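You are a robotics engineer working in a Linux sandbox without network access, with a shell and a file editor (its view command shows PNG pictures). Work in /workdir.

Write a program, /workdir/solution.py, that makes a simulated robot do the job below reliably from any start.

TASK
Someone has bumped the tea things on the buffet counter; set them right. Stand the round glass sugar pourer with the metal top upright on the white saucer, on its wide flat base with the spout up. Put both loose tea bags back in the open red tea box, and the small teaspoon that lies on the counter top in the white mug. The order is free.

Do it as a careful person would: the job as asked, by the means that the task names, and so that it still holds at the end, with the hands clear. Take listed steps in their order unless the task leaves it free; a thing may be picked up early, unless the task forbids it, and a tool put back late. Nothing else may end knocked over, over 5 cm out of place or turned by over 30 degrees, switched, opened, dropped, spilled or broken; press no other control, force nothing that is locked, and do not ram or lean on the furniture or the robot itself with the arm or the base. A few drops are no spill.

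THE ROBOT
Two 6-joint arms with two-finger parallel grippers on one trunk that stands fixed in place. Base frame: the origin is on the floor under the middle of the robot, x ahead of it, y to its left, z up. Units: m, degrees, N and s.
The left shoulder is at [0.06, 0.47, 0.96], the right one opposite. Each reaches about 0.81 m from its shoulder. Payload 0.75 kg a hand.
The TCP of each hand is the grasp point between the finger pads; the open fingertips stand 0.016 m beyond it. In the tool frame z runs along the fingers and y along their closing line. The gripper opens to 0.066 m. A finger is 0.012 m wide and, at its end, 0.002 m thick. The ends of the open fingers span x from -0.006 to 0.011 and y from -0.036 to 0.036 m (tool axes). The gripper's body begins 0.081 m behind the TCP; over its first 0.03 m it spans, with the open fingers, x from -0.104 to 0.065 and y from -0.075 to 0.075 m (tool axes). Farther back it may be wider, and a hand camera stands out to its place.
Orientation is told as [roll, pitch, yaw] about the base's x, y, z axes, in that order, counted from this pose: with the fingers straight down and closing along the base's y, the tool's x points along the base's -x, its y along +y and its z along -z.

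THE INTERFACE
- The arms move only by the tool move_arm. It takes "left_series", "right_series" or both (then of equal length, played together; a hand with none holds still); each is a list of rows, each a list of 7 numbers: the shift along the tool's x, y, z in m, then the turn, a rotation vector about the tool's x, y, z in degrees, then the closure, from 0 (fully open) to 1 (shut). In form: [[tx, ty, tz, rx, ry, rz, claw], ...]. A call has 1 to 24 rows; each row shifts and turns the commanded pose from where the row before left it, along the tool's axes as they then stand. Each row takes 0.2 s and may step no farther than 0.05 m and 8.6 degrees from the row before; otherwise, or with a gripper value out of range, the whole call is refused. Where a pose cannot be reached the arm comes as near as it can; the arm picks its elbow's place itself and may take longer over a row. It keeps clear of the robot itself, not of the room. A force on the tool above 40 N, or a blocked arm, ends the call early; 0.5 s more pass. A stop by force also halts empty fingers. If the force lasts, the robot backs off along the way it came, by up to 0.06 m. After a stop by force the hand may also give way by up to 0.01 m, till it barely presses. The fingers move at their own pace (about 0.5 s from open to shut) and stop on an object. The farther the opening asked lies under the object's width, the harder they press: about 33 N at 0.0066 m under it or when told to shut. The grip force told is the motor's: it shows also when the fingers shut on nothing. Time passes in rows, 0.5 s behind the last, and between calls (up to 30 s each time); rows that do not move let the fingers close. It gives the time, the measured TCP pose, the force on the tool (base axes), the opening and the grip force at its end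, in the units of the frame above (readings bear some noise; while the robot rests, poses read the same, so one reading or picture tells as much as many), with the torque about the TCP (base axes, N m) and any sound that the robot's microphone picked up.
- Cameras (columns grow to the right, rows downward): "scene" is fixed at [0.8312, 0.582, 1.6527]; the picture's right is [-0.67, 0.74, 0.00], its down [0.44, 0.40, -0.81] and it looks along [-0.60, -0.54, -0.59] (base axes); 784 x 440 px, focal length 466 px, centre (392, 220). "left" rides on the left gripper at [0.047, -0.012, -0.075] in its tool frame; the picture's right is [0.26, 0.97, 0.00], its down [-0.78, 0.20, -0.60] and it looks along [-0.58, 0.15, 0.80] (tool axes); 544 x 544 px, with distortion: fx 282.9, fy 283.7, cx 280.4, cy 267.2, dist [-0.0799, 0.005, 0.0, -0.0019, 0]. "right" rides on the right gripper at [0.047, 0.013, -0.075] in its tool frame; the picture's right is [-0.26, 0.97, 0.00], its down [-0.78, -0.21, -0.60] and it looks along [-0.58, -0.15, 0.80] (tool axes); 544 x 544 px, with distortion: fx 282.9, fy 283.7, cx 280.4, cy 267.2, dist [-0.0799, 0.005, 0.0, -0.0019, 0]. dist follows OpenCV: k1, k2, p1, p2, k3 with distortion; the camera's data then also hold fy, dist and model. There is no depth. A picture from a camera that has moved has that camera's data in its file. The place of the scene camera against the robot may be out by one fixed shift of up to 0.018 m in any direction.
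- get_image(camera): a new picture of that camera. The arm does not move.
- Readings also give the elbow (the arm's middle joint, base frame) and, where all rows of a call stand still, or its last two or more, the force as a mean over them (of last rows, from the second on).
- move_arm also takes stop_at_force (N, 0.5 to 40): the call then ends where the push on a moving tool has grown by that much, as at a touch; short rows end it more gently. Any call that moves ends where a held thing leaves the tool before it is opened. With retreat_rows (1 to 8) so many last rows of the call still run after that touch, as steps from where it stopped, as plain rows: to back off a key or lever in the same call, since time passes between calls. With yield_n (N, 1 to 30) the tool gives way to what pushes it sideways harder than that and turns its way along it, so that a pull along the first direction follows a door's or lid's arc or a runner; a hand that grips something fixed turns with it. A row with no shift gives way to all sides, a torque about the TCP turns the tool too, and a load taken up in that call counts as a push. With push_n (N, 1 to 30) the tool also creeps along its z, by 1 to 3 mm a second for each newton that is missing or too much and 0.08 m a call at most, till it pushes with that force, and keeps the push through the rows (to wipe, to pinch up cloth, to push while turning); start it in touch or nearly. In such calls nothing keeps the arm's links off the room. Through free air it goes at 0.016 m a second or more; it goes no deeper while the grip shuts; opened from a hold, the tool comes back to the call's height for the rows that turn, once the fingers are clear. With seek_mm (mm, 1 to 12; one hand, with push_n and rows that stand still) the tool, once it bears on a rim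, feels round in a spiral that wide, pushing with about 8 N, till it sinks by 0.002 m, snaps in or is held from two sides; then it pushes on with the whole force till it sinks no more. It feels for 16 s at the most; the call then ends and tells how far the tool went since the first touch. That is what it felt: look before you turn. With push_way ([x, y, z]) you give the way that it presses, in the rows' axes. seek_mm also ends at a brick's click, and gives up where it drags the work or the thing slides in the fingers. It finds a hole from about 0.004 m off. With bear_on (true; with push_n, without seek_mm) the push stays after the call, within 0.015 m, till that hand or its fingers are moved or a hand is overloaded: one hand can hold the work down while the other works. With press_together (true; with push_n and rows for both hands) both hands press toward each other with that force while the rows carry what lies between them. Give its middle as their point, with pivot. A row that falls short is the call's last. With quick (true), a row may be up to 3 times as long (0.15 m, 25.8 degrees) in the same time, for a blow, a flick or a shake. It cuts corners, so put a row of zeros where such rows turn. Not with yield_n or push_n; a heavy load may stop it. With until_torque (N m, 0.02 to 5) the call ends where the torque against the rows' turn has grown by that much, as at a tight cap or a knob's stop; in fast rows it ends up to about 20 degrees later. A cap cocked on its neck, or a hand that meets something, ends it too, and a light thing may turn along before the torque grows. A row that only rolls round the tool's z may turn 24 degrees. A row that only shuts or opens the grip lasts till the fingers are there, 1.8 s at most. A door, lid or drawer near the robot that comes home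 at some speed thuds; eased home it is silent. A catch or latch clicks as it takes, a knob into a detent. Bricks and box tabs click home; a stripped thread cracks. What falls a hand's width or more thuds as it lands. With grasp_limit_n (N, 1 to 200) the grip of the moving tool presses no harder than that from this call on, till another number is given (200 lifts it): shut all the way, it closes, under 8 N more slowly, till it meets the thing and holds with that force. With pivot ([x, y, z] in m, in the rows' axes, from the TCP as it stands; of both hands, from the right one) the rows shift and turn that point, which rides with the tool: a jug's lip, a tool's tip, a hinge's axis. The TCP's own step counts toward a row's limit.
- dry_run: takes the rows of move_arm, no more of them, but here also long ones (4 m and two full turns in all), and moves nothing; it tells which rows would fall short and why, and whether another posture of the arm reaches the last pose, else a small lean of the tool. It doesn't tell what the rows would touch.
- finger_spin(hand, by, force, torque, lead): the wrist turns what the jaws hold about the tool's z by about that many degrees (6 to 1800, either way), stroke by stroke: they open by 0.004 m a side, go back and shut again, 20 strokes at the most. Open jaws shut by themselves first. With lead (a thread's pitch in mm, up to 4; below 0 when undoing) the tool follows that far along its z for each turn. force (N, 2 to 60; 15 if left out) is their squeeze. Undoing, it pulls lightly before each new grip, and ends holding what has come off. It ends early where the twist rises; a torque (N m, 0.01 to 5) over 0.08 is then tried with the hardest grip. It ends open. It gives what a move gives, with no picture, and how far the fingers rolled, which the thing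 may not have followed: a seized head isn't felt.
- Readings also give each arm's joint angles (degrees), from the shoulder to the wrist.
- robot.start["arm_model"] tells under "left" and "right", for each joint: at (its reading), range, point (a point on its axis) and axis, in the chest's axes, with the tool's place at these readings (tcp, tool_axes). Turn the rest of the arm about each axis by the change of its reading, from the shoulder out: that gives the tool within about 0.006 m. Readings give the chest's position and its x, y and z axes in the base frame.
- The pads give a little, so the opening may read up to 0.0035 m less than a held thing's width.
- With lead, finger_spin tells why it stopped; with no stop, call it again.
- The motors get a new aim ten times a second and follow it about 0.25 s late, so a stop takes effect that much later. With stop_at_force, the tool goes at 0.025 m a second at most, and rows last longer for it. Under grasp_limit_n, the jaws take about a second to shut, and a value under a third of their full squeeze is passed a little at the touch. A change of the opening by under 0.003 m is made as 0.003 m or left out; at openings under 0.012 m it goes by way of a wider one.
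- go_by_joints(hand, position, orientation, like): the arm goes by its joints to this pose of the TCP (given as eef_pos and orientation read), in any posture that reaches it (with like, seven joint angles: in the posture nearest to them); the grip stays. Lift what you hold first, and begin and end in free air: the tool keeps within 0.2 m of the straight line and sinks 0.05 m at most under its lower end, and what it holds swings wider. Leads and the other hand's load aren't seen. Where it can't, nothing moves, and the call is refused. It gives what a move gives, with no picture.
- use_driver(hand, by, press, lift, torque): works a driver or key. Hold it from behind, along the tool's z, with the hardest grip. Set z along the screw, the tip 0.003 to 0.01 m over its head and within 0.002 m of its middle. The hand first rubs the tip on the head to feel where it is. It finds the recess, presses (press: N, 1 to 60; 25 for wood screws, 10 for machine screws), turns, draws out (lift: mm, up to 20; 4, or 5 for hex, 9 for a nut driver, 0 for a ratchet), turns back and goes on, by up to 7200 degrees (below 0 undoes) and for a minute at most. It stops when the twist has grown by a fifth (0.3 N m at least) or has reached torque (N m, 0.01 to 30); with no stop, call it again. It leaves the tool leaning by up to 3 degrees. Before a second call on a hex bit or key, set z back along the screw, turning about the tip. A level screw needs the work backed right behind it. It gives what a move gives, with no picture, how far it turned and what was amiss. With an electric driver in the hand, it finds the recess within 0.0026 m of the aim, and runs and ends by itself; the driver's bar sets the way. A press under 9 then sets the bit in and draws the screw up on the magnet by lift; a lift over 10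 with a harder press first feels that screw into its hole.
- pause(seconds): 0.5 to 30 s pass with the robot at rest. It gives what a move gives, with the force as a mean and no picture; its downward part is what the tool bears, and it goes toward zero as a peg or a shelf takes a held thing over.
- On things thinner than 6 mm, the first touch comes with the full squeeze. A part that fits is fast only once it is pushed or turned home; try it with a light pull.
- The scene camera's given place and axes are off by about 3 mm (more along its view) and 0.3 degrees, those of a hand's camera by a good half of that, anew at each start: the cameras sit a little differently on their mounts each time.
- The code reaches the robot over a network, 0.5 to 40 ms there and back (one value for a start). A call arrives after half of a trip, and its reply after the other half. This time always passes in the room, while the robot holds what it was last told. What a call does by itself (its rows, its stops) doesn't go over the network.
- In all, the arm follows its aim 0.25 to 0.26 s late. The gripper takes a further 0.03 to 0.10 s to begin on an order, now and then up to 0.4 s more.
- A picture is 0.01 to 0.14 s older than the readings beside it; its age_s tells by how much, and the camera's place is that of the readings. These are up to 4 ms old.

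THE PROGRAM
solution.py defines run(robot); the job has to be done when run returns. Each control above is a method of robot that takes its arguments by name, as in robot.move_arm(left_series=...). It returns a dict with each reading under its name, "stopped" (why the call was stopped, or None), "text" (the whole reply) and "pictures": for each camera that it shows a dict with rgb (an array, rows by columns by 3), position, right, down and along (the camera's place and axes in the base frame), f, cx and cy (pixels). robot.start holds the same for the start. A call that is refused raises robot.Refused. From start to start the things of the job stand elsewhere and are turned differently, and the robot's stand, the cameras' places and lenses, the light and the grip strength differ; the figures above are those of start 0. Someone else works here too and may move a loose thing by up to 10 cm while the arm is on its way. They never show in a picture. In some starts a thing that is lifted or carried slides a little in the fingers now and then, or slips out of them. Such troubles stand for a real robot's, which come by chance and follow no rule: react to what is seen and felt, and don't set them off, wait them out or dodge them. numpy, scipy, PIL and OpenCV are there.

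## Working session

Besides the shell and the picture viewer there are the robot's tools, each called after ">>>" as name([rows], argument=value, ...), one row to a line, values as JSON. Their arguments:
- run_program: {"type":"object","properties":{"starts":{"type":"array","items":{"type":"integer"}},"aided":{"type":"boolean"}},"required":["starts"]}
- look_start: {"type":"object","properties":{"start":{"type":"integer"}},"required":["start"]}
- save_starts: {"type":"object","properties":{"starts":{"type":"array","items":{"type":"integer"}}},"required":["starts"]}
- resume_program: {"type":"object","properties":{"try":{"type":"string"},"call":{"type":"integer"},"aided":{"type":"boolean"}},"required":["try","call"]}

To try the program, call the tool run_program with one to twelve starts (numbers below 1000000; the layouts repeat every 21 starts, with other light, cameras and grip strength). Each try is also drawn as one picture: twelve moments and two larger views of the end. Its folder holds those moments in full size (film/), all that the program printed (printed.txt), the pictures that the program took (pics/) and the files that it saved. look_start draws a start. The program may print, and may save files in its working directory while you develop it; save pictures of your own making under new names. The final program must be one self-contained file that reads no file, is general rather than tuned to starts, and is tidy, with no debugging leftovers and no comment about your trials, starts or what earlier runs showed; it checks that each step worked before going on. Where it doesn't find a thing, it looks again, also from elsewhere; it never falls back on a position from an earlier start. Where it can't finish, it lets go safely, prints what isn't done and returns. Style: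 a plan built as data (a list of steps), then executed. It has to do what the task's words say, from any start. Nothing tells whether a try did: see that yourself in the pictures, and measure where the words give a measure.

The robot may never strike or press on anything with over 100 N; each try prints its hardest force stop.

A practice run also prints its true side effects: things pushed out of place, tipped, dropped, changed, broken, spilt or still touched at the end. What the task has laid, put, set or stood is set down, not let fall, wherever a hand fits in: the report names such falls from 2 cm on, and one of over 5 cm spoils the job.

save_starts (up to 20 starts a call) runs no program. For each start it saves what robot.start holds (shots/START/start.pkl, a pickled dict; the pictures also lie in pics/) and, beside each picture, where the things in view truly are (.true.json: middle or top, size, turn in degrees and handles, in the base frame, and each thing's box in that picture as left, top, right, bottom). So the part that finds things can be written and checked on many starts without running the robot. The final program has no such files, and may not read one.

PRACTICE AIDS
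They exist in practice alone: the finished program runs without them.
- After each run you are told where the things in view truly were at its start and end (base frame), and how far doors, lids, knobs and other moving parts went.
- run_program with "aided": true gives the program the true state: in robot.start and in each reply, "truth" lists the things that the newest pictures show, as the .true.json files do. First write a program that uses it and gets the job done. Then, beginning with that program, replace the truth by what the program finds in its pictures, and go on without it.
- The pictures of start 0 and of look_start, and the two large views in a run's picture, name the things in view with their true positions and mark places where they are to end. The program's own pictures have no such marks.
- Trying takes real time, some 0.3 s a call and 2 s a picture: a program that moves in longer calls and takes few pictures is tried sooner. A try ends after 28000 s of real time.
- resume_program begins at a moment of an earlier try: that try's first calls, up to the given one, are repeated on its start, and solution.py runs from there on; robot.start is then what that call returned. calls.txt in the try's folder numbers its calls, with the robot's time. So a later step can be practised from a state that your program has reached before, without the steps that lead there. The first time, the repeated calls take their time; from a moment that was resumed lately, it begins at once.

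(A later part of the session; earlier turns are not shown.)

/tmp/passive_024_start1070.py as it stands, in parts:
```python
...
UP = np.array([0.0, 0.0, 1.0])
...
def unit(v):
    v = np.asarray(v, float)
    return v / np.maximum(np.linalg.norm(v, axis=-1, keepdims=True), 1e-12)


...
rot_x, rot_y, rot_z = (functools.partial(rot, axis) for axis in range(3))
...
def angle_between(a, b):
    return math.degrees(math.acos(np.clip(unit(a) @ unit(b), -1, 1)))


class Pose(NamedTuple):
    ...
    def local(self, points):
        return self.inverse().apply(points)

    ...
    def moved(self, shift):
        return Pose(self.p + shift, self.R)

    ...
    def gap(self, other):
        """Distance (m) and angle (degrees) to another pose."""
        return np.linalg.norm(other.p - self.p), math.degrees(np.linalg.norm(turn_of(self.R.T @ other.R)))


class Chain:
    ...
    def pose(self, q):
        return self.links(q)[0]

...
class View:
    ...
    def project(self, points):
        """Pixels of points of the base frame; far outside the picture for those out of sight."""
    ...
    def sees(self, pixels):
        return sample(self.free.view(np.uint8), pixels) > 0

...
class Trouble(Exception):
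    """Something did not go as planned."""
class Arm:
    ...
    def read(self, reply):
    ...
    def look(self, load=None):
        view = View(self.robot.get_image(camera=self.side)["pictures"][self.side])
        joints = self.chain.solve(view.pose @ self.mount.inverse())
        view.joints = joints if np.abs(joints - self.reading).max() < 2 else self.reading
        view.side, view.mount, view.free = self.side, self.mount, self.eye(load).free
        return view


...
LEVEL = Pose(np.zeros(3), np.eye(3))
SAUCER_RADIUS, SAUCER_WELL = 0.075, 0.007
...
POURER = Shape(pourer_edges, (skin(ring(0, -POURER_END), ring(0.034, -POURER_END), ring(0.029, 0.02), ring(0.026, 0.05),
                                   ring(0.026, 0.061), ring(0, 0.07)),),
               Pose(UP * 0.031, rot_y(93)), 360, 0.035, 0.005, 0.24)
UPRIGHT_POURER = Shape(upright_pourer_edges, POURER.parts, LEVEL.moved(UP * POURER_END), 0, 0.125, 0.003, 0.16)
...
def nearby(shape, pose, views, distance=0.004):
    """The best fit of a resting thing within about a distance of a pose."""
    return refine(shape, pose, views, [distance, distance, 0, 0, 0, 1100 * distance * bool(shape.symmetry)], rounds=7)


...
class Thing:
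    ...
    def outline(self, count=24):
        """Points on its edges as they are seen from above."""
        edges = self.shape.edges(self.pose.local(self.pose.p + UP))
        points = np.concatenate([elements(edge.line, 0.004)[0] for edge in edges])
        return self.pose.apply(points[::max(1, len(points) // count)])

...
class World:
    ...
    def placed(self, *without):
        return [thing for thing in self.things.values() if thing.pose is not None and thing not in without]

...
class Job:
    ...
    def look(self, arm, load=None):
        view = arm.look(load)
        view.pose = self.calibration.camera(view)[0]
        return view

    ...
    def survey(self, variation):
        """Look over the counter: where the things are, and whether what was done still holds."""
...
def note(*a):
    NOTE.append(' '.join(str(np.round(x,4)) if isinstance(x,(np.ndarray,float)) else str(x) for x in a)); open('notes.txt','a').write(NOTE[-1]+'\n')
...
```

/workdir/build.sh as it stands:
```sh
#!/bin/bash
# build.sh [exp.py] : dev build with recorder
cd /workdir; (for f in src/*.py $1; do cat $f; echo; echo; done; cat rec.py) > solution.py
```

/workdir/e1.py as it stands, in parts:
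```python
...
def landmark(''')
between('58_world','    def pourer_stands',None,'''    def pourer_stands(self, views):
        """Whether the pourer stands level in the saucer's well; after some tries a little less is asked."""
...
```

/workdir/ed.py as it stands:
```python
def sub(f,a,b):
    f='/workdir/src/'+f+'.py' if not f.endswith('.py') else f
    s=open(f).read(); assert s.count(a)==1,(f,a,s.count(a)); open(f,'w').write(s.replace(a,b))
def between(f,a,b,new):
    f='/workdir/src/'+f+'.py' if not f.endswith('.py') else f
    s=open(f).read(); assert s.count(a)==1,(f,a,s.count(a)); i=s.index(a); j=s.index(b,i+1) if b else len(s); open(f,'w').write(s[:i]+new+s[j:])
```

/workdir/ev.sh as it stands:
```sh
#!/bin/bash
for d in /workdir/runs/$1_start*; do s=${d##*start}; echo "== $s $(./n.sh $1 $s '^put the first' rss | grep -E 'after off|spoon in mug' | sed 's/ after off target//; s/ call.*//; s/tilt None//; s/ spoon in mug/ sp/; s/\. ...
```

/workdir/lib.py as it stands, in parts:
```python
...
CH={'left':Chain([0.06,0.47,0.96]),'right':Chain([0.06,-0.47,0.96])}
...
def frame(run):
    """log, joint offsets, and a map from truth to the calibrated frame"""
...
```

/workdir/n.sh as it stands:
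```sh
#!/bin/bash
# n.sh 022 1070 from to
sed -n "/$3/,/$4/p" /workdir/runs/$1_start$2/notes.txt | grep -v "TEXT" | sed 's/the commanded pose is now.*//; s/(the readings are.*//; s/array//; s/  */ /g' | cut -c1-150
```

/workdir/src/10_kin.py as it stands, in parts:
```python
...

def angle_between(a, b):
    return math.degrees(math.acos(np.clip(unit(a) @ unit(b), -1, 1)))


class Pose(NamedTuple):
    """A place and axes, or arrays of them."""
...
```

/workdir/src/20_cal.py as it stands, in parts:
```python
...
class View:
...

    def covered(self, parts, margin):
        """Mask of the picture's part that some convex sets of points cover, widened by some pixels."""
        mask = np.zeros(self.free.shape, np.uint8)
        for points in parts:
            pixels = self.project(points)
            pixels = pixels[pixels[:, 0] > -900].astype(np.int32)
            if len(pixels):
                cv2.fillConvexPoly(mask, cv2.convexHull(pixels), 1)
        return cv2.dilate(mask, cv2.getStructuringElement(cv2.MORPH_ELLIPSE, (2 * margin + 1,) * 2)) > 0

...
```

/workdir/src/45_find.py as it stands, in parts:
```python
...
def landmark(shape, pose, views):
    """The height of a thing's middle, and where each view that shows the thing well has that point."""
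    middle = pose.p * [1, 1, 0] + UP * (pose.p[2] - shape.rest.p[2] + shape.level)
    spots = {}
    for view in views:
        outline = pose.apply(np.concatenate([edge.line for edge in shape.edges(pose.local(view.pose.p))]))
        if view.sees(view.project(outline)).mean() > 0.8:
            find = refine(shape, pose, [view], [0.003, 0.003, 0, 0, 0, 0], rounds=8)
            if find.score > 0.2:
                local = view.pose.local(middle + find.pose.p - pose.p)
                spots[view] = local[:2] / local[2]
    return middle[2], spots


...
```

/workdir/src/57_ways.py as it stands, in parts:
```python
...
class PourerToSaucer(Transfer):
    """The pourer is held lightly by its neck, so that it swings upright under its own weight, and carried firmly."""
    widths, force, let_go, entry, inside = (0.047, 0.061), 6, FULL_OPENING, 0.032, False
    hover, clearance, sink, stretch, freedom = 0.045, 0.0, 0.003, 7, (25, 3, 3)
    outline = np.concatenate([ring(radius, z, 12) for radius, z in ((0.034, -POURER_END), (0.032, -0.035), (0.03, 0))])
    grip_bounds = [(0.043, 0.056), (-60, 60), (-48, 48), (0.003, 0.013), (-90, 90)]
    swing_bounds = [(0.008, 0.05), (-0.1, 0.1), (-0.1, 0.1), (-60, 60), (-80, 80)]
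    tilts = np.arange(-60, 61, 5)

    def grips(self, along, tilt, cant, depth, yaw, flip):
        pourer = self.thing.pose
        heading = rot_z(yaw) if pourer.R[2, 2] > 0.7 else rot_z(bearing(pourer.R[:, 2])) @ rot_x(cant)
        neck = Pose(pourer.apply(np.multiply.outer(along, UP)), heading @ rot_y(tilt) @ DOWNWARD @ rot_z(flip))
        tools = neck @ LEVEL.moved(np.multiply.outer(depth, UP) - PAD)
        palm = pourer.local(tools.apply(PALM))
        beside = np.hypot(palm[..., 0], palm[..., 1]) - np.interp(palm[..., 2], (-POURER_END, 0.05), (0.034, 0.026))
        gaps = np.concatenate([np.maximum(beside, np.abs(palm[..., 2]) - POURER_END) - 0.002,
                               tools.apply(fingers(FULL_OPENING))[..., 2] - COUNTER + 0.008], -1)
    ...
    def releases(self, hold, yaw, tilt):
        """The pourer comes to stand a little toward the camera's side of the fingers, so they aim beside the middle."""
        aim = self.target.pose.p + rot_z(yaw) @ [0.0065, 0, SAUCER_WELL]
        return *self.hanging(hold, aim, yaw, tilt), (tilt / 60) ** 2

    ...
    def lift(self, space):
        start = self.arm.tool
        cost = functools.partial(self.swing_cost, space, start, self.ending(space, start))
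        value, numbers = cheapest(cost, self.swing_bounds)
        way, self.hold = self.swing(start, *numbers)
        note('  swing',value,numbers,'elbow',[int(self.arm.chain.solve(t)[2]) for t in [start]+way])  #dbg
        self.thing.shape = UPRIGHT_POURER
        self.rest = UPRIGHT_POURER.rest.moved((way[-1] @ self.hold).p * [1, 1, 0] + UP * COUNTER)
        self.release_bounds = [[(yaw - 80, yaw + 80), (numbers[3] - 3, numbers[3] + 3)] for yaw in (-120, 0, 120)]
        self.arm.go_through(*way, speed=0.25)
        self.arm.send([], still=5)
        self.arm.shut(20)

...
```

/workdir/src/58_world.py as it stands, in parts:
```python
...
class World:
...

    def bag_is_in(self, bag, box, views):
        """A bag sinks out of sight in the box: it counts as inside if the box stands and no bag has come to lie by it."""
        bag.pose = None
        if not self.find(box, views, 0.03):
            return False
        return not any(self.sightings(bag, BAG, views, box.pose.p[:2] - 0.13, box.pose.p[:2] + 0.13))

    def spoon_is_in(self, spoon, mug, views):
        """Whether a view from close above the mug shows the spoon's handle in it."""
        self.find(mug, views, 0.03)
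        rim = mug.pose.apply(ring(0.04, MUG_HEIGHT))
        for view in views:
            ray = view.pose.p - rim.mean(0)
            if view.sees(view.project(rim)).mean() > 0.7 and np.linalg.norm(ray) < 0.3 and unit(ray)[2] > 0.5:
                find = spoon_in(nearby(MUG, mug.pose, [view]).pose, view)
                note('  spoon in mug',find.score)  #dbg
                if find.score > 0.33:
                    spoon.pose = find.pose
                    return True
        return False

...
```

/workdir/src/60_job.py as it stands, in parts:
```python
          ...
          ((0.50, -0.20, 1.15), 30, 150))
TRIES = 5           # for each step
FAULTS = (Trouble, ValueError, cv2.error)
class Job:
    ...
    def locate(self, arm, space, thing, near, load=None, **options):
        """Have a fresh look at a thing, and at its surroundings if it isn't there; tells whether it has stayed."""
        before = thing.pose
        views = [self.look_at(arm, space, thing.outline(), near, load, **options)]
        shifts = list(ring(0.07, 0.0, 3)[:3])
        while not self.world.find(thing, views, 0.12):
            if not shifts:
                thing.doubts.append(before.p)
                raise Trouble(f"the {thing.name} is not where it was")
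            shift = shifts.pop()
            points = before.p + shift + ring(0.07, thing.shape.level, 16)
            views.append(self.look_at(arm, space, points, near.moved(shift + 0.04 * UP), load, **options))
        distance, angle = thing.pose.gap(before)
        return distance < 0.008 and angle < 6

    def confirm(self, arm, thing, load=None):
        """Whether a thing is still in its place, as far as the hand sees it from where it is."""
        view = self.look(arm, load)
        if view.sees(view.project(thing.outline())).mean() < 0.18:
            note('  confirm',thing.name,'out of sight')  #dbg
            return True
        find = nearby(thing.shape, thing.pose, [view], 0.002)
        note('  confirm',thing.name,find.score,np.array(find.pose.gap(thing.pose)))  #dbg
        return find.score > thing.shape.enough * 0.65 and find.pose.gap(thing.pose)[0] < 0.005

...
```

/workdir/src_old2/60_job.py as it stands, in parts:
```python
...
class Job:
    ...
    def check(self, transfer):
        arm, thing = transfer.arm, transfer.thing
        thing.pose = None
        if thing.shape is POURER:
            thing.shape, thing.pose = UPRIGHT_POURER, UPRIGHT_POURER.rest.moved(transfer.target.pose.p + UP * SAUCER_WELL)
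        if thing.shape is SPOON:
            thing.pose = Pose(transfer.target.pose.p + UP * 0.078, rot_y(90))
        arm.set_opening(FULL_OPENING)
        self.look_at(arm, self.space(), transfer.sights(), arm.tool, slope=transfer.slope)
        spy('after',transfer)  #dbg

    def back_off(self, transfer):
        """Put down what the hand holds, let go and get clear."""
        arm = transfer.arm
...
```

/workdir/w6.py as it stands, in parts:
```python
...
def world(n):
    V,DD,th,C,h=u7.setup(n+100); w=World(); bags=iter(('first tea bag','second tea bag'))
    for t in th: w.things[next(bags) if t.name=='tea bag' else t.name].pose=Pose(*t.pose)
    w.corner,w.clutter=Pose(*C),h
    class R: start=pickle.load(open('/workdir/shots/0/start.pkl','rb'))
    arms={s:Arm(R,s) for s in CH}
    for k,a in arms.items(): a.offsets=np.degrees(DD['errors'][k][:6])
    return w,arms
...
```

```bash
cd /workdir && python3 - <<'E'
from ed import *
sub('10_cal','''    def covered(self, parts, margin):''','''    def share(self, points):
        """How many of some points of the base frame are in sight, from 0 to 1."""
        return self.sees(self.project(points)).mean()

    def covered(self, parts, margin):''')
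sub('45_find',"if view.sees(view.project(outline)).mean() > 0.8:","if view.share(outline) > 0.8:")
sub('58_world',"if view.sees(view.project(rim)).mean() > 0.7 and","if view.share(rim) > 0.7 and")
sub('60_job',"if view.sees(view.project(thing.outline())).mean() < 0.18:","if view.share(thing.outline()) < 0.18:")
sub('58_world','''    def bag_is_in(self, bag, box, views):''','''    def watch_neighbours(self, thing, view):
        """On the first way to a thing, raise Trouble if a view misses a bulky one beside it."""
        for other in self.placed(thing) if not thing.faults else ():
            ray = view.pose.p - other.outline().mean(0)
            if other.shape.level > 0.01 and np.linalg.norm(ray) < 0.25 and ray[2] > 0.06 and view.share(other.outline()) > 0.25:
                note('  neighbour',other.name,round(nearby(other.shape, other.pose, [view], 0.002).score/other.shape.enough,2),round(view.share(other.outline()),2),ray.round(2))  #dbg
                if nearby(other.shape, other.pose, [view], 0.002).score < 0.35 * other.shape.enough:
                    raise Trouble(f"the {other.name} is not where it was")

    def bag_is_in(self, bag, box, views):''')
sub('60_job','''        distance, angle = thing.pose.gap(before)
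        return distance < 0.008 and angle < 6
''','''        if thing.shape is POURER:
            # One picture tells poorly where the lying pourer is along its length, so that is left to a survey.
            if thing.pose.gap(before)[0] > 0.02:
                raise Trouble(f"the {thing.name} has been moved")
            thing.pose = thing.pose @ LEVEL.moved(UP * thing.pose.local(before.p))
        if load is None:
            self.world.watch_neighbours(thing, views[-1])
        distance, angle = thing.pose.gap(before)
        return distance < 0.008 and angle < 6
''')
sub('60_job','''        view = self.look(arm, load)
        if view.share(thing''','''        view = self.look(arm, load)
        if load is None:
            self.world.watch_neighbours(thing, view)
        if view.share(thing''')
sub('60_job','TRIES = 5 ','TRIES = 6 ')
sub('10_kin','''def angle_between(a, b):
    return math.degrees(math.acos(np.clip(unit(a) @ unit(b), -1, 1)))


''','')
E
grep -n angle_between src/*.py; cat w5.py; python3 w5.py 023 024
```

```text
src/10_kin.py:45:def angle_between(a, b):
from lib import *
import os
for d in sorted(glob.glob('runs/02[0-9]_*')):
    run=d[5:]
    if run[:3] not in sys.argv[1:] or not os.path.exists(d+'/log.pkl'): continue
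    try: log,tool,F=frame(run)
    except Exception as e: continue
    for s in CH:
        ep=[]; before=None
        for i,(n,k,r) in enumerate(log):
            if s+'_series' not in k: continue
            t=tool(r,s); w=r[s+'_gripper_width']
            B=[(F.apply(np.array(u['centre'])),u.get('tilt')) for u in r.get('truth') or [] if u['name']=='sugar pourer']
            S=[F.apply(np.array(u['centre'])) for u in r.get('truth') or [] if u['name']=='saucer']
            if S: sau=S[0]
            if .05<w<.058 and k[s+'_series'][-1][6]==1:
                if B: ep.append((i,t,*B[0]))
            else:
                if len(ep)>3 and B and w>.06:
                    t=ep[-1][1]; y=unit(t.R[:,1]*[1,1,0]); fw=np.cross(y,UP); fw*=np.sign(fw@t.R[:,2]); H=np.array([fw,np.cross(UP,fw),UP])
                    f=lambda e:'%3d %3d %3d t%-2d'%(*(H@(e[2]-e[1].apply(PAD))*1000),e[3])
                    print(run[9:].rjust(4),s[0],'%3d'%ep[0][0],'tilt %3d'%np.degrees(np.arctan2(-t.R[2,0],-t.R[2,2])),'| above',f(ep[-3]),'| loose',f(ep[-2]),'| set',f(ep[-1]),'| pad-saucer',(H@(t.apply(PAD)-sau)*1000).round(),'| end',(H@(B[0][0]-sau)*1000).round(),B[0][1])
                ep=[]
2101 r 169 tilt -53 | above   0   0 -54 t5  | loose   0   0 -53 t5  | set  -1   0 -53 t4  | pad-saucer [ 10.  -1. 120.] | end [ 9. -0. 65.] 3
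2102 r 227 tilt  39 | above  -9   0 -42 t9  | loose  -9   0 -43 t9  | set  -9   0 -42 t10 | pad-saucer [  5.  -1. 111.] | end [-11.  -2.  66.] 4
2102 r 362 tilt  18 | above  -4   0 -42 t1  | loose  -3  -1 -42 t1  | set  -3   0 -42 t0  | pad-saucer [  2.  -1. 106.] | end [-2. -2. 64.] 0
2110 l 123 tilt  36 | above  -2   0 -38 t6  | loose  -3   0 -39 t6  | set  -4   0 -34 t7  | pad-saucer [  7.   1. 101.] | end [-8. -0. 64.] 0
2113 r 108 tilt  27 | above -11   1 -38 t1  | loose -11   0 -37 t1  | set -12   0 -37 t1  | pad-saucer [  3.  -0. 102.] | end [-8.  1. 64.] 0
2115 l 160 tilt  58 | above  -8   0 -60 t0  | loose  -9   0 -59 t0  | set -10   0 -60 t1  | pad-saucer [  3.   1. 124.] | end [-9. -0. 64.] 0
2119 l 137 tilt  34 | above  -7   0 -43 t10 | loose  -7   1 -42 t10 | set  -8   0 -37 t11 | pad-saucer [  4.   2. 105.] | end [-11.   1.  66.] 5
1070 r  94 tilt -53 | above   4   0 -52 t3  | loose   3   0 -51 t3  | set   2   0 -52 t1  | pad-saucer [ -2.   1. 116.] | end [ 2.  1. 64.] 0
2102 r 131 tilt  42 | above  -3  -1 -44 t5  | loose  -2   0 -44 t5  | set  -3  -1 -44 t4  | pad-saucer [ 12.   1. 111.] | end [ 9. -1. 66.] 4
2104 r 126 tilt  39 | above  -1  -1 -43 t10 | loose  -1  -1 -43 t10 | set  -2  -1 -43 t8  | pad-saucer [ 11.   3. 111.] | end [11.  0. 66.] 5
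2106 r 192 tilt  30 | above  -2   0 -44 t0  | loose  -2   0 -44 t0  | set  -3   0 -41 t0  | pad-saucer [ 12.  -2. 106.] | end [ 9. -2. 64.] 0
2107 r 179 tilt -35 | above  -7   0 -37 t3  | loose  -7   0 -36 t3  | set  -8   0 -37 t3  | pad-saucer [  3.   2. 102.] | end [-9.  3. 64.] 0
2111 r 117 tilt  43 | above  -5   0 -44 t3  | loose  -6   0 -44 t3  | set  -6   0 -43 t4  | pad-saucer [ 12.  -5. 109.] | end [-3. -6. 64.] 0
2112 l 122 tilt  52 | above -11   1 -49 t6  | loose -11   1 -48 t6  | set -13   1 -45 t7  | pad-saucer [  9.  -2. 112.] | end [-9. -1. 64.] 0
2118 l 127 tilt  41 | above   0   0 -46 t9  | loose   0   0 -46 t9  | set   0   0 -46 t7  | pad-saucer [ 11.  -1. 113.] | end [12. -1. 66.] 5
2118 l 193 tilt -13 | above  -6   0 -45 t3  | loose  -6   0 -45 t3  | set  -6   0 -45 t4  | pad-saucer [ -4.   1. 111.] | end [-10.   1.  66.] 4Traceback (most recent call last):
  File "<stdin>", line 2, in <module>
  File "/workdir/ed.py", line 3, in sub
    s=open(f).read(); assert s.count(a)==1,(f,a,s.count(a)); open(f,'w').write(s.replace(a,b))
      ~~~~^^^
FileNotFoundError: [Errno 2] No such file or directory: '/workdir/src/10_cal.py'
```

```bash
cd /workdir && python3 - <<'E'
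from ed import *
sub('20_cal','''    def covered(self, parts, margin):''','''    def share(self, points):
        """How many of some points of the base frame are in sight, from 0 to 1."""
        return self.sees(self.project(points)).mean()

    def covered(self, parts, margin):''')
sub('45_find',"if view.sees(view.project(outline)).mean() > 0.8:","if view.share(outline) > 0.8:")
sub('58_world',"if view.sees(view.project(rim)).mean() > 0.7 and","if view.share(rim) > 0.7 and")
sub('60_job',"if view.sees(view.project(thing.outline())).mean() < 0.18:","if view.share(thing.outline()) < 0.18:")
sub('58_world','''    def bag_is_in(self, bag, box, views):''','''    def watch_neighbours(self, thing, view):
        """On the first way to a thing, raise Trouble if a close view misses a bulky one beside it."""
        for other in () if thing.faults else self.placed(thing):
            ray = view.pose.p - other.outline().mean(0)
            in_sight = np.linalg.norm(ray) < 0.25 and ray[2] > 0.06 and view.share(other.outline()) > 0.25
            if in_sight and other.shape.level > 0.01:
                note('  neighbour',other.name,round(nearby(other.shape, other.pose, [view], 0.002).score/other.shape.enough,2),round(view.share(other.outline()),2),ray.round(2))  #dbg
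                if nearby(other.shape, other.pose, [view], 0.002).score < 0.35 * other.shape.enough:
                    raise Trouble(f"the {other.name} is not where it was")

    def bag_is_in(self, bag, box, views):''')
sub('60_job','''        distance, angle = thing.pose.gap(before)
        return distance < 0.008 and angle < 6
''','''        if thing.shape is POURER:
            # One picture tells poorly where the lying pourer is along its length, so that is left to a survey.
            if thing.pose.gap(before)[0] > 0.02:
                raise Trouble(f"the {thing.name} has been moved")
            thing.pose = thing.pose @ LEVEL.moved(UP * thing.pose.local(before.p))
        if load is None:
            self.world.watch_neighbours(thing, views[-1])
        distance, angle = thing.pose.gap(before)
        return distance < 0.008 and angle < 6
''')
sub('60_job','''        view = self.look(arm, load)
        if view.share(thing''','''        view = self.look(arm, load)
        if load is None:
            self.world.watch_neighbours(thing, view)
        if view.share(thing''')
sub('60_job','TRIES = 5 ','TRIES = 6 ')
sub('10_kin','''def angle_between(a, b):
    return math.degrees(math.acos(np.clip(unit(a) @ unit(b), -1, 1)))


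''','')
sub('57_ways','''        """The pourer comes to stand a little toward the camera's side of the fingers, so they aim beside the middle."""
        aim = self.target.pose.p + rot_z(yaw) @ [0.0065, 0, SAUCER_WELL]
''','''        aim = self.target.pose.p + rot_z(yaw) @ [self.lag, 0, SAUCER_WELL]
''')
sub('57_ways','''    tilts = np.arange(-60, 61, 5)
''','''    tilts = np.arange(-60, 61, 5)
    lag = 0.0       # how far its base stays behind its neck after the swing
''')
sub('57_ways','''        self.thing.shape = UPRIGHT_POURER
''','''        self.lag = 0.0045 * (np.cross(start.R[:, 1], UP) @ self.thing.pose.R[:, 2])
        self.thing.shape = UPRIGHT_POURER
''')
E
grep -n "angle_between" src/*.py rec.py dry.py; python3 - <<'E'
exec(open('/workdir/lib.py').read())
import os
# direction of the trailing base against the yaw's x axis, for the recorded lying grips
for d in sorted(glob.glob('/workdir/runs/02[34]_*')):
    if not os.path.exists(d+'/log.pkl'): continue
    log,tool,F=frame(d.split('/')[-1])
    for s in CH:
        for i,(n,k,r) in enumerate(log):
            if s+'_series' in k and .05<r[s+'_gripper_width']<.058 and k[s+'_series'][-1][6]==1:
                t=tool(r,s); N=open(d+'/notes.txt').read(); y=int(re.findall(r'find sugar pourer \S+ \(array\((\[.*?\])\), (-?\d+)',N)[0][1])
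                print(d[-13:],s,i,round(np.cross(t.R[:,1],UP)@rot_z(y)[:,0],2)); break
E
```

```text
023_start2101 left 118 0.94
023_start2101 right 169 -0.81
023_start2102 right 227 0.91
023_start2110 left 123 -0.99
023_start2113 right 108 0.96
023_start2115 left 160 -0.81
023_start2119 left 137 -1.0
024_start1070 right 94 -0.86
024_start2102 right 131 0.88
024_start2104 right 126 0.9
024_start2106 right 192 0.9
024_start2107 left 124 -1.0
024_start2107 right 179 -0.31
024_start2111 right 117 0.91
024_start2112 left 122 -1.0
024_start2118 left 127 -1.0
```

```bash
cd /workdir && python3 - <<'E'
from ed import *
sub('57_ways','''    lag = 0.0       # how far its base stays behind its neck after the swing
''','''    drift = 0.0     # how far it has moved toward the camera's side of the fingers by swinging up
''')
sub('57_ways','[self.lag, 0','[self.drift, 0')
sub('57_ways','''        self.lag = 0.0045 * (np.cross(start.R[:, 1], UP) @ self.thing.pose.R[:, 2])
''','''        self.drift = 0.0045 if self.thing.shape is POURER else 0.0
''')
E
./build.sh; python3 -c "import ast;ast.parse(open('solution.py').read())"; cat dry.py | head -40; python3 -m pyflakes solution.py 2>&1 | head
```

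```text
"""dry.py N..: the whole job kinematically on layout N with perception bypassed."""
import sys,runpy,pickle,os,glob,mock,numpy as np,time
for n in sys.argv[1:]:
    S=runpy.run_path('/workdir/solution.py'); S=S['run'].__globals__; J=S['Job']; S['NOSAVE']=True
    import u7
    V,DD,th,C,h=u7.setup(int(n)+100 if int(n)<100 else int(n))
    def survey(s,v):
        w=s.world
        if w.corner is not None: return
        bags=iter(('first tea bag','second tea bag'))
        for t in th: w.things[next(bags) if t.name=='tea bag' else t.name].pose=S['Pose'](*t.pose)
        w.corner,w.clutter=S['Pose'](*C),h
        for k,a in s.arms.items(): a.offsets=np.degrees(DD['errors'][k][:6]); a.synchronise()
        for st in S['PLAN']:
            if os.environ.get('ONLY','') not in st.thing:
                w.things[st.thing].done=True
                if 'pourer' not in st.thing: w.things[st.thing].pose=None
    J.survey=survey; S['World'].find=lambda s,*a,**k:True; J.confirm=lambda *a:True
    S['World'].pourer_stands=lambda *a:True; S['World'].sightings=lambda *a:[]; S['spoon_in']=lambda m,v:S['Find'](float(os.environ.get('SC',1)),S['Pose'](m.p+[0,0,.075],S['rot_y'](90))); S['nearby']=lambda s,p,*a:S['Find'](1,p)
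    S['Transfer'].holding=lambda s:s.hold is not None; S['spy']=lambda *a:None
    osh=S['Arm'].shut
    def shut(s,f): osh(s,f); s.opening=.054 if f in(6,20) else .005; s.claw=1-s.opening/.066
    S['Arm'].shut=shut
    log=pickle.load(open('/workdir/runs/019_start28/log.pkl','rb')); d=f'/tmp/mock{n}'; os.makedirs(d,exist_ok=True); os.chdir(d); t0=time.time()
    try: S['run'](mock.Mock(S,log,0,True))
    finally:
        os.chdir('/workdir'); keep=os.environ.get('G','plan|release|swing|TROUBLE|FAULT|route|viewpoint|free|escape|rror').split('|')
        print(f'== {n} {time.time()-t0:.0f}s\n'+'\n'.join(l for l in open(d+'/notes.txt').read().split('\n') if any(k in l for k in keep)),flush=True)
python3.13: No module named pyflakes
```

>>> run_program(starts=[3150,3151,3153,3155,3158,3159,3164,3166], aided=true)

```text
start 3150: the program ran to its end; ended at 520 s after 213 calls; force stops 0; side effects: none; picture: runs/025_start3150/film.png
truly, at the start (base frame, m): sugar pourer middle [0.464, -0.062, 0.931], turned 169.0 degrees; saucer middle [0.36, 0.022, 0.91], turned -93.0 degrees; tea bag middle [0.324, 0.167, 0.905], turned 35.0 degrees; tea box middle [0.577, 0.189, 0.939], turned 104.0 degrees; tea bag middle [0.311, 0.308, 0.905], turned -61.0 degrees; teaspoon middle [0.337, -0.109, 0.907], turned -177.0 degrees; mug middle [0.338, -0.206, 0.947], turned -179.0 degrees; walnut half middle [0.422, 0.511, 0.975], turned -88.0 degrees; walnut half middle [0.413, 0.514, 0.962], turned -170.0 degrees; prune middle [0.407, 0.404, 0.957], turned -153.0 degrees; walnut half middle [0.411, 0.563, 0.965], turned -108.0 degrees; walnut half middle [0.41, 0.582, 0.974], turned -179.0 degrees; walnut half middle [0.416, 0.524, 0.949], turned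 116.0 degrees; prune middle [0.39, 0.382, 0.948], turned -114.0 degrees; walnut half middle [0.437, 0.555, 0.969], turned 123.0 degrees; walnut half middle [0.435, 0.536, 0.96], turned -51.0 degrees
truly, at the end (base frame, m): sugar pourer middle [0.361, 0.02, 0.974], turned -113.0 degrees; saucer middle [0.36, 0.022, 0.91], turned -93.0 degrees; tea box middle [0.577, 0.189, 0.939], turned 104.0 degrees; tea bag middle [0.594, 0.174, 0.942]; teaspoon middle [0.373, -0.212, 0.968], turned 144.0 degrees; mug middle [0.338, -0.206, 0.947], turned -179.0 degrees; walnut half middle [0.422, 0.511, 0.975], turned -88.0 degrees; walnut half middle [0.413, 0.514, 0.962], turned -170.0 degrees; prune middle [0.407, 0.404, 0.957], turned -153.0 degrees; walnut half middle [0.411, 0.563, 0.965], turned -108.0 degrees; walnut half middle [0.41, 0.582, 0.974], turned -179.0 degrees; walnut half middle [0.437, 0.555, 0.969], turned 123.0 degrees; prune middle [0.39, 0.382, 0.948], turned -114.0 degrees; walnut half middle [0.435, 0.536, 0.96], turned -51.0 degrees; walnut half middle [0.449, 0.505, 0.962], turned -177.0 degrees; walnut half middle [0.46, 0.521, 0.968], turned 68.0 degrees

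start 3151: the program ran to its end; ended at 399 s after 166 calls; force stops 0; side effects: none; picture: runs/025_start3151/film.png
truly, at the start (base frame, m): sugar pourer middle [0.468, -0.023, 0.931], turned 178.0 degrees; saucer middle [0.32, 0.047, 0.91], turned -83.0 degrees; tea bag middle [0.316, 0.196, 0.905], turned -81.0 degrees; tea box middle [0.452, 0.129, 0.939], turned 95.0 degrees; tea bag middle [0.262, 0.29, 0.905], turned 85.0 degrees; teaspoon middle [0.349, -0.069, 0.907], turned 4.0 degrees; mug middle [0.317, -0.186, 0.947], turned 85.0 degrees; walnut half middle [0.337, 0.535, 0.975], turned -79.0 degrees; prune middle [0.339, 0.428, 0.957], turned -144.0 degrees; walnut half middle [0.328, 0.538, 0.962], turned -161.0 degrees; walnut half middle [0.364, 0.534, 0.962], turned -168.0 degrees; walnut half middle [0.397, 0.537, 0.975], turned 97.0 degrees; walnut half middle [0.385, 0.566, 0.981], turned 38.0 degrees; walnut half middle [0.373, 0.552, 0.968], turned 77.0 degrees; prune middle [0.364, 0.448, 0.95], turned -172.0 degrees; prune middle [0.326, 0.404, 0.948], turned -105.0 degrees
truly, at the end (base frame, m): sugar pourer middle [0.321, 0.051, 0.974], turned -92.0 degrees; saucer middle [0.32, 0.047, 0.91], turned -83.0 degrees; tea bag middle [0.468, 0.123, 0.93]; tea box middle [0.452, 0.129, 0.939], turned 95.0 degrees; mug middle [0.317, -0.186, 0.947], turned 85.0 degrees; walnut half middle [0.337, 0.535, 0.975], turned -79.0 degrees; walnut half middle [0.328, 0.538, 0.962], turned -161.0 degrees; prune middle [0.339, 0.428, 0.957], turned -144.0 degrees; walnut half middle [0.364, 0.534, 0.962], turned -168.0 degrees; walnut half middle [0.385, 0.566, 0.981], turned 38.0 degrees; walnut half middle [0.397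, 0.537, 0.975], turned 97.0 degrees; walnut half middle [0.373, 0.552, 0.968], turned 77.0 degrees; prune middle [0.364, 0.448, 0.95], turned -172.0 degrees; walnut half middle [0.345, 0.581, 0.969], turned 132.0 degrees; walnut half middle [0.346, 0.562, 0.96], turned -42.0 degrees; prune middle [0.339, 0.435, 0.941], turned -154.0 degrees

start 3153: the program ran to its end; ended at 538 s after 210 calls; force stops 0; side effects: none; picture: runs/025_start3153/film.png
truly, at the start (base frame, m): sugar pourer middle [0.551, -0.077, 0.93], turned 150.0 degrees; saucer middle [0.461, 0.016, 0.91], turned 170.0 degrees; tea bag middle [0.425, 0.139, 0.905], turned -106.0 degrees; tea box middle [0.552, 0.136, 0.939], turned -6.0 degrees; tea bag middle [0.382, 0.232, 0.905], turned 62.0 degrees; teaspoon middle [0.429, -0.13, 0.907], turned -2.0 degrees; mug middle [0.414, -0.219, 0.947], turned -96.0 degrees; walnut half middle [0.503, 0.497, 0.975], turned -89.0 degrees; walnut half middle [0.494, 0.5, 0.962], turned -171.0 degrees; walnut half middle [0.492, 0.568, 0.974], turned -180.0 degrees; walnut half middle [0.492, 0.549, 0.965], turned -110.0 degrees; prune middle [0.485, 0.39, 0.957], turned -154.0 degrees; prune middle [0.468, 0.369, 0.948], turned -115.0 degrees; walnut half middle [0.497, 0.51, 0.949], turned 115.0 degrees; walnut half middle [0.498, 0.544, 0.951], turned 87.0 degrees; walnut half middle [0.519, 0.54, 0.969], turned 122.0 degrees
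truly, at the end (base frame, m): sugar pourer middle [0.464, 0.025, 0.974], turned -106.0 degrees; saucer middle [0.461, 0.016, 0.91], turned 170.0 degrees; tea box middle [0.552, 0.136, 0.939], turned -6.0 degrees; tea bag middle [0.524, 0.129, 0.942]; teaspoon middle [0.426, -0.182, 0.971], turned -110.0 degrees; mug middle [0.414, -0.219, 0.947], turned -96.0 degrees; walnut half middle [0.503, 0.497, 0.975], turned -89.0 degrees; walnut half middle [0.494, 0.5, 0.962], turned -171.0 degrees; walnut half middle [0.492, 0.568, 0.974], turned -180.0 degrees; walnut half middle [0.492, 0.549, 0.965], turned -110.0 degrees; prune middle [0.485, 0.39, 0.957], turned -155.0 degrees; prune middle [0.468, 0.369, 0.948], turned -115.0 degrees; walnut half middle [0.498, 0.544, 0.951], turned 87.0 degrees; walnut half middle [0.519, 0.54, 0.969], turned 122.0 degrees; walnut half middle [0.516, 0.521, 0.96], turned -52.0 degrees; prune middle [0.487, 0.398, 0.941], turned -164.0 degrees

start 3155: the program ran to its end; ended at 626 s after 238 calls; force stops 0; side effects: none; picture: runs/025_start3155/film.png
truly, at the start (base frame, m): sugar pourer middle [0.591, -0.181, 0.931], turned 170.0 degrees; saucer middle [0.439, -0.096, 0.91], turned -96.0 degrees; tea bag middle [0.469, 0.055, 0.905], turned 67.0 degrees; tea box middle [0.604, 0.032, 0.939], turned -4.0 degrees; tea bag middle [0.444, 0.258, 0.905], turned 18.0 degrees; teaspoon middle [0.467, -0.208, 0.907], turned -4.0 degrees; mug middle [0.429, -0.313, 0.947], turned -143.0 degrees; walnut half middle [0.53, 0.462, 0.974], turned -178.0 degrees; walnut half middle [0.531, 0.444, 0.965], turned -108.0 degrees; walnut half middle [0.535, 0.489, 0.965], turned -15.0 degrees; walnut half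 middle [0.545, 0.496, 0.977], turned -158.0 degrees; walnut half middle [0.539, 0.539, 0.978], turned 18.0 degrees; walnut half middle [0.543, 0.391, 0.975], turned -87.0 degrees; walnut half middle [0.534, 0.395, 0.962], turned -169.0 degrees; walnut half middle [0.544, 0.529, 0.965], turned 143.0 degrees; walnut half middle [0.536, 0.438, 0.951], turned 89.0 degrees
truly, at the end (base frame, m): sugar pourer middle [0.441, -0.084, 0.976], turned -103.0 degrees; saucer middle [0.439, -0.096, 0.91], turned -96.0 degrees; tea box middle [0.604, 0.032, 0.939], turned -4.0 degrees; mug middle [0.429, -0.313, 0.947], turned -143.0 degrees; walnut half middle [0.53, 0.462, 0.974], turned -178.0 degrees; walnut half middle [0.531, 0.444, 0.965], turned -108.0 degrees; walnut half middle [0.535, 0.489, 0.965], turned -15.0 degrees; walnut half middle [0.543, 0.391, 0.975], turned -87.0 degrees; walnut half middle [0.534, 0.395, 0.962], turned -169.0 degrees; walnut half middle [0.536, 0.438, 0.951], turned 89.0 degrees; walnut half middle [0.558, 0.435, 0.969], turned 124.0 degrees; walnut half middle [0.556, 0.416, 0.96], turned -51.0 degrees; walnut half middle [0.57, 0.386, 0.962], turned -177.0 degrees; prune middle [0.529, 0.284, 0.957], turned -153.0 degrees; lid middle [0.598, -0.328, 0.999], turned -94.0 degrees; prune middle [0.513, 0.262, 0.948], turned -113.0 degrees

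start 3158: the program ran to its end; ended at 583 s after 254 calls; force stops 0; side effects: none; picture: runs/025_start3158/film.png
truly, at the start (base frame, m): sugar pourer middle [0.575, -0.198, 0.93], turned -22.0 degrees; saucer middle [0.412, -0.113, 0.91], turned 5.0 degrees; tea bag middle [0.337, 0.072, 0.905], turned 81.0 degrees; tea box middle [0.517, 0.028, 0.939], turned -1.0 degrees; tea bag middle [0.34, 0.251, 0.905], turned -19.0 degrees; teaspoon middle [0.325, -0.308, 0.907], turned -94.0 degrees; mug middle [0.417, -0.347, 0.947], turned -175.0 degrees; walnut half middle [0.422, 0.454, 0.974], turned -175.0 degrees; walnut half middle [0.435, 0.488, 0.977], turned -156.0 degrees; walnut half middle [0.427, 0.531, 0.978], turned 21.0 degrees; walnut half middle [0.425, 0.481, 0.965], turned -12.0 degrees; walnut half middle [0.424, 0.435, 0.965], turned -105.0 degrees; walnut half middle [0.449, 0.513, 0.979], turned 21.0 degrees; walnut half middle [0.463, 0.5, 0.986], turned -61.0 degrees; walnut half middle [0.432, 0.521, 0.965], turned 145.0 degrees; walnut half middle [0.451, 0.428, 0.969], turned 127.0 degrees
truly, at the end (base frame, m): sugar pourer middle [0.412, -0.121, 0.974], turned 52.0 degrees; saucer middle [0.412, -0.113, 0.91], turned 5.0 degrees; tea box middle [0.515, 0.028, 0.939], turned -1.0 degrees; mug middle [0.417, -0.347, 0.947], turned -175.0 degrees; walnut half middle [0.422, 0.454, 0.974], turned -175.0 degrees; walnut half middle [0.435, 0.488, 0.977], turned -156.0 degrees; walnut half middle [0.427, 0.531, 0.978], turned 21.0 degrees; walnut half middle [0.425, 0.481, 0.965], turned -12.0 degrees; walnut half middle [0.424, 0.435, 0.965], turned -105.0 degrees; walnut half middle [0.449, 0.513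, 0.979], turned 21.0 degrees; walnut half middle [0.432, 0.521, 0.965], turned 145.0 degrees; walnut half middle [0.463, 0.5, 0.986], turned -61.0 degrees; walnut half middle [0.451, 0.428, 0.969], turned 127.0 degrees; walnut half middle [0.438, 0.383, 0.975], turned -85.0 degrees; walnut half middle [0.431, 0.476, 0.949], turned 57.0 degrees; walnut half middle [0.429, 0.43, 0.951], turned 92.0 degrees

start 3159: the program ran to its end; ended at 753 s after 309 calls; force stops 0; side effects: none; picture: runs/025_start3159/film.png
truly, at the start (base frame, m): sugar pourer middle [0.583, -0.133, 0.931], turned 14.0 degrees; saucer middle [0.447, -0.041, 0.91], turned -179.0 degrees; tea bag middle [0.421, 0.101, 0.905], turned -66.0 degrees; tea box middle [0.632, 0.084, 0.939], turned -3.0 degrees; tea bag middle [0.389, 0.276, 0.905], turned -147.0 degrees; teaspoon middle [0.42, -0.13, 0.907], turned -152.0 degrees; mug middle [0.443, -0.282, 0.947], turned -77.0 degrees; walnut half middle [0.472, 0.511, 0.974], turned -176.0 degrees; walnut half middle [0.474, 0.492, 0.965], turned -105.0 degrees; walnut half middle [0.488, 0.44, 0.975], turned -85.0 degrees; walnut half middle [0.479, 0.443, 0.962], turned -167.0 degrees; walnut half middle [0.486, 0.545, 0.977], turned -156.0 degrees; walnut half middle [0.476, 0.538, 0.965], turned -13.0 degrees; walnut half middle [0.479, 0.486, 0.951], turned 92.0 degrees; walnut half middle [0.501, 0.484, 0.969], turned 126.0 degrees; walnut half middle [0.481, 0.452, 0.949], turned 119.0 degrees
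truly, at the end (base frame, m): sugar pourer middle [0.447, -0.037, 0.974], turned -71.0 degrees; saucer middle [0.447, -0.041, 0.91], turned -179.0 degrees; tea box middle [0.63, 0.085, 0.939], turned -2.0 degrees; teaspoon middle [0.456, -0.274, 0.969], turned 129.0 degrees; mug middle [0.443, -0.282, 0.947], turned -77.0 degrees; walnut half middle [0.472, 0.511, 0.974], turned -176.0 degrees; walnut half middle [0.474, 0.492, 0.965], turned -105.0 degrees; walnut half middle [0.488, 0.44, 0.975], turned -85.0 degrees; walnut half middle [0.479, 0.443, 0.962], turned -167.0 degrees; walnut half middle [0.486, 0.545, 0.977], turned -156.0 degrees; walnut half middle [0.476, 0.538, 0.965], turned -13.0 degrees; walnut half middle [0.479, 0.486, 0.951], turned 92.0 degrees; walnut half middle [0.501, 0.484, 0.969], turned 126.0 degrees; walnut half middle [0.477, 0.587, 0.978], turned 21.0 degrees; walnut half middle [0.499, 0.465, 0.96], turned -48.0 degrees; walnut half middle [0.494, 0.514, 0.954], turned 39.0 degrees

start 3164: the program ran to its end; ended at 781 s after 321 calls; force stops 7, the hardest at 40 N; side effects: none; picture: runs/025_start3164/film.png
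truly, at the start (base frame, m): sugar pourer middle [0.546, -0.042, 0.93], turned 178.0 degrees; saucer middle [0.445, 0.03, 0.91], turned -1.0 degrees; tea bag middle [0.409, 0.178, 0.905], turned -47.0 degrees; tea box middle [0.53, 0.171, 0.939], turned 3.0 degrees; tea bag middle [0.346, 0.323, 0.905], turned -90.0 degrees; teaspoon middle [0.41, -0.093, 0.907], turned 178.0 degrees; mug middle [0.441, -0.198, 0.947], turned -47.0 degrees; walnut half middle [0.422, 0.519, 0.975], turned -80.0 degrees; walnut half middle [0.413, 0.521, 0.962], turned -161.0 degrees; walnut half middle [0.403, 0.569, 0.965], turned -100.0 degrees; walnut half middle [0.4, 0.588, 0.974], turned -170.0 degrees; prune middle [0.422, 0.411, 0.957], turned -145.0 degrees; walnut half middle [0.414, 0.531, 0.949], turned 124.0 degrees; walnut half middle [0.431, 0.565, 0.969], turned 132.0 degrees; walnut half middle [0.431, 0.545, 0.96], turned -43.0 degrees; prune middle [0.409, 0.387, 0.948], turned -106.0 degrees
truly, at the end (base frame, m): sugar pourer middle [0.444, 0.03, 0.974], turned -123.0 degrees; saucer middle [0.443, 0.029, 0.91], turned 1.0 degrees; tea box middle [0.53, 0.171, 0.939], turned 3.0 degrees; teaspoon middle [0.442, -0.189, 0.967], turned 117.0 degrees; mug middle [0.441, -0.198, 0.947], turned -47.0 degrees; walnut half middle [0.422, 0.519, 0.975], turned -80.0 degrees; walnut half middle [0.413, 0.521, 0.962], turned -161.0 degrees; walnut half middle [0.4, 0.588, 0.974], turned -170.0 degrees; walnut half middle [0.403, 0.569, 0.965], turned -100.0 degrees; prune middle [0.422, 0.411, 0.957], turned -145.0 degrees; walnut half middle [0.431, 0.565, 0.969], turned 132.0 degrees; walnut half middle [0.431, 0.545, 0.96], turned -43.0 degrees; prune middle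 [0.409, 0.387, 0.948], turned -106.0 degrees; walnut half middle [0.449, 0.517, 0.962], turned -169.0 degrees; walnut half middle [0.409, 0.565, 0.951], turned 97.0 degrees; walnut half middle [0.458, 0.535, 0.968], turned 77.0 degrees

start 3166: the program ran to its end; ended at 691 s after 279 calls; force stops 0; side effects: none; picture: runs/025_start3166/film.png
truly, at the start (base frame, m): sugar pourer middle [0.536, -0.086, 0.931], turned 166.0 degrees; saucer middle [0.441, -0.01, 0.91], turned -177.0 degrees; tea bag middle [0.351, 0.163, 0.905], turned -167.0 degrees; tea box middle [0.528, 0.128, 0.939], turned -1.0 degrees; tea bag middle [0.352, 0.242, 0.905], turned -59.0 degrees; teaspoon middle [0.368, -0.118, 0.907], turned -179.0 degrees; mug middle [0.392, -0.223, 0.947], turned 141.0 degrees; walnut half middle [0.449, 0.484, 0.975], turned -85.0 degrees; walnut half middle [0.44, 0.487, 0.962], turned -166.0 degrees; walnut half middle [0.432, 0.554, 0.974], turned -175.0 degrees; walnut half middle [0.434, 0.535, 0.965], turned -105.0 degrees; walnut half middle [0.442, 0.496, 0.949], turned 120.0 degrees; walnut half middle [0.461, 0.528, 0.969], turned 127.0 degrees; walnut half middle [0.44, 0.53, 0.951], turned 92.0 degrees; walnut half middle [0.46, 0.509, 0.96], turned -48.0 degrees; walnut half middle [0.446, 0.589, 0.977], turned -155.0 degrees
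truly, at the end (base frame, m): sugar pourer middle [0.439, -0.02, 0.976], turned -70.0 degrees; saucer middle [0.441, -0.011, 0.91], turned -174.0 degrees; tea bag middle [0.515, 0.113, 0.93]; tea box middle [0.528, 0.128, 0.939], turned -1.0 degrees; tea bag middle [0.54, 0.129, 0.924]; teaspoon middle [0.416, -0.192, 0.976], turned 6.0 degrees; mug middle [0.431, -0.183, 0.947], turned 152.0 degrees; walnut half middle [0.449, 0.484, 0.975], turned -85.0 degrees; walnut half middle [0.44, 0.487, 0.962], turned -166.0 degrees; walnut half middle [0.432, 0.554, 0.974], turned -175.0 degrees; walnut half middle [0.434, 0.535, 0.965], turned -105.0 degrees; walnut half middle [0.461, 0.528, 0.969], turned 127.0 degrees; walnut half middle [0.44, 0.53, 0.951], turned 92.0 degrees; walnut half middle [0.46, 0.509, 0.96], turned -48.0 degrees; walnut half middle [0.446, 0.589, 0.977], turned -155.0 degrees; walnut half middle [0.436, 0.581, 0.965], turned -12.0 degrees
```

```bash
cd /workdir && ./ev.sh 025; grep -h neighbour runs/025_*/notes.txt | sort -k3,3 | awk '{print}' | sed 's/  neighbour //' | awk '{m=($2=="box"||$2=="pourer")?$3:$2; if (m<1.0) print}'; python3 w5.py 025
```

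```text
== 3150  [ 4 -19 -26]  [ 5 -19 -28]  sp 0.6803 [23 -5 68] tilt 63 [ 1 -2 64] tilt 0
 STOPPED call 111 stopped in row 21 (right hand): the held thing left the tool; 
TROUBLE the right arm stopped: stopped in row 21 (right hand): the held thing left the tool; 
== 3151  [15 -6 -9]  [-10 -16 -23]  sp 0.7036 [-13 11 71] tilt 68 [ 1 4 64] tilt 0
== 3153  [-24 2 -24]  [-25 2 -26]  sp 0.6763 [ 9 24 71] tilt 69 [ 3 9 64] tilt 0
 find second tea bag 2.04 (([0.442, 0.251, 0.9 ]), 143) [0.0574 6.8888]
FAULT no hand gets at the second tea bag
== 3155  [-25 3 -30]  [-24 2 -31]  sp 0.4173 [18 24 72] tilt 71 [ 2 12 66] tilt 5
TROUBLE the first tea bag needs another grip 46
== 3158  [ 3 1 -30]  [ 3 2 -30]  sp 0.6717 [ 3 20 70] tilt 66 [ 2 -8 65] tilt 3 [ 0 -8 64] tilt 0
== 3159  [ 18 -6 -30]  [ 19 -6 -30]  sp 0.6194 [ 14 -14 69] tilt 65 [ 5 14 67] tilt 7 [ 0 4 64] tilt 0
TROUBLE the teaspoon needs another grip 108
== 3164  [ -8 -1 -22]  [ -7 -1 -24]  sp 0.3137 sp 0.2767 [17 0 67] tilt 99 sp 0.1249 sp 0.2333 sp 0.3821 [ 1 1 64] tilt 0
 find first tea bag 2.14 (([0.414, 0.243, 0.9 ]), 37) [0.069 4.8281]
FAULT the teaspoon is not seen at the mug
FAULT the teaspoon is not to be seen
 STOPPED call 201 stopped in row 5 (left hand): the force on the tool passed its limit at 40 N 
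 STOPPED call 202 stopped in row 6 (left hand): the force on the tool passed its limit at 40 N 
 STOPPED call 203 stopped in row 6 (left hand): the force on the tool passed its limit at 40 N 
TROUBLE the left arm stopped: stopped in row 6 (left hand): the force on the tool passed its limit a
 STOPPED call 205 stopped in row 4 (left hand): the force on the tool passed its limit at 40 N 
 STOPPED call 206 stopped in row 6 (left hand): the force on the tool passed its limit at 40 N 
 STOPPED call 207 stopped in row 5 (left hand): the force on the tool passed its limit at 40 N 
 STOPPED call 208 stopped in row 5 (left hand): the force on the tool passed its limit at 40 N 
FAULT the left arm stopped: stopped in row 6 (left hand): the force on the tool passed its limit at 
== 3166  [-13 -15 -9]  [ 12 1 -15]  sp 0.1417 sp 0.1667 sp 0.1956 sp 0.1246 sp 0.5133 [-32 -6 76] tilt 81 [-2 -9 66] tilt 4
 MOVED mug [37. 45. -1.] call 78
 STOPPED call 90 stopped in row 5 (right hand): the held thing left the tool; 
TROUBLE the right arm stopped: stopped in row 5 (right hand): the held thing left the tool; 
TROUBLE something holds the hand up over the sugar pourer 174
3150 r 159 tilt  27 | above  -5   0 -40 t1  | loose  -4  -1 -40 t1  | set  -4   0 -40 t0  | pad-saucer [  4.  -1. 105.] | end [-1. -2. 64.] 0
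3151 l 111 tilt -42 | above   0   0 -34 t4  | loose   0   0 -34 t4  | set   0   1 -34 t3  | pad-saucer [  1.  -1. 100.] | end [-4.  1. 64.] 0
3153 r 155 tilt  40 | above  -1   0 -43 t3  | loose  -1   0 -44 t3  | set  -1   0 -43 t3  | pad-saucer [  7.   1. 109.] | end [ 9.  1. 64.] 0
3155 r 183 tilt  41 | above   0   0 -47 t8  | loose   1   0 -47 t8  | set   0   0 -46 t7  | pad-saucer [ 11.  -0. 114.] | end [12. -2. 66.] 5
3158 r 128 tilt  28 | above  -9   0 -41 t11 | loose  -9   1 -41 t11 | set -11   0 -39 t13 | pad-saucer [ 12.  -6. 108.] | end [-8. -3. 65.] 3
3158 r 200 tilt   9 | above  -3  -2 -40 t4  | loose  -3  -2 -40 t4  | set  -2  -2 -41 t4  | pad-saucer [  0.   1. 106.] | end [-5. -6. 64.] 0
3159 r 183 tilt  45 | above   5   0 -53 t9  | loose   5   0 -53 t9  | set   4   0 -53 t8  | pad-saucer [ 10.  -1. 120.] | end [15. -1. 67.] 7
3159 r 254 tilt -28 | above  -3   0 -38 t0  | loose  -2   0 -38 t0  | set  -2   0 -38 t1  | pad-saucer [  5.   1. 104.] | end [ 3.  2. 64.] 0
3164 l 195 tilt  56 | above  -8   0 -54 t2  | loose  -8   0 -54 t2  | set -10   0 -51 t2  | pad-saucer [ 30. 149. 111.] | end [ 17. 149.  57.] 0
3164 l 267 tilt  42 | above -12   0 -38 t5  | loose  -8   0 -39 t1  | set  -8   0 -39 t1  | pad-saucer [ 12.   2. 103.] | end [-0.  1. 64.] 0
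3166 r 224 tilt -35 | above  -7   0 -48 t10 | loose  -6   0 -49 t9  | set  -5   0 -53 t7  | pad-saucer [ -2.  -0. 121.] | end [-9. -0. 66.] 4
```

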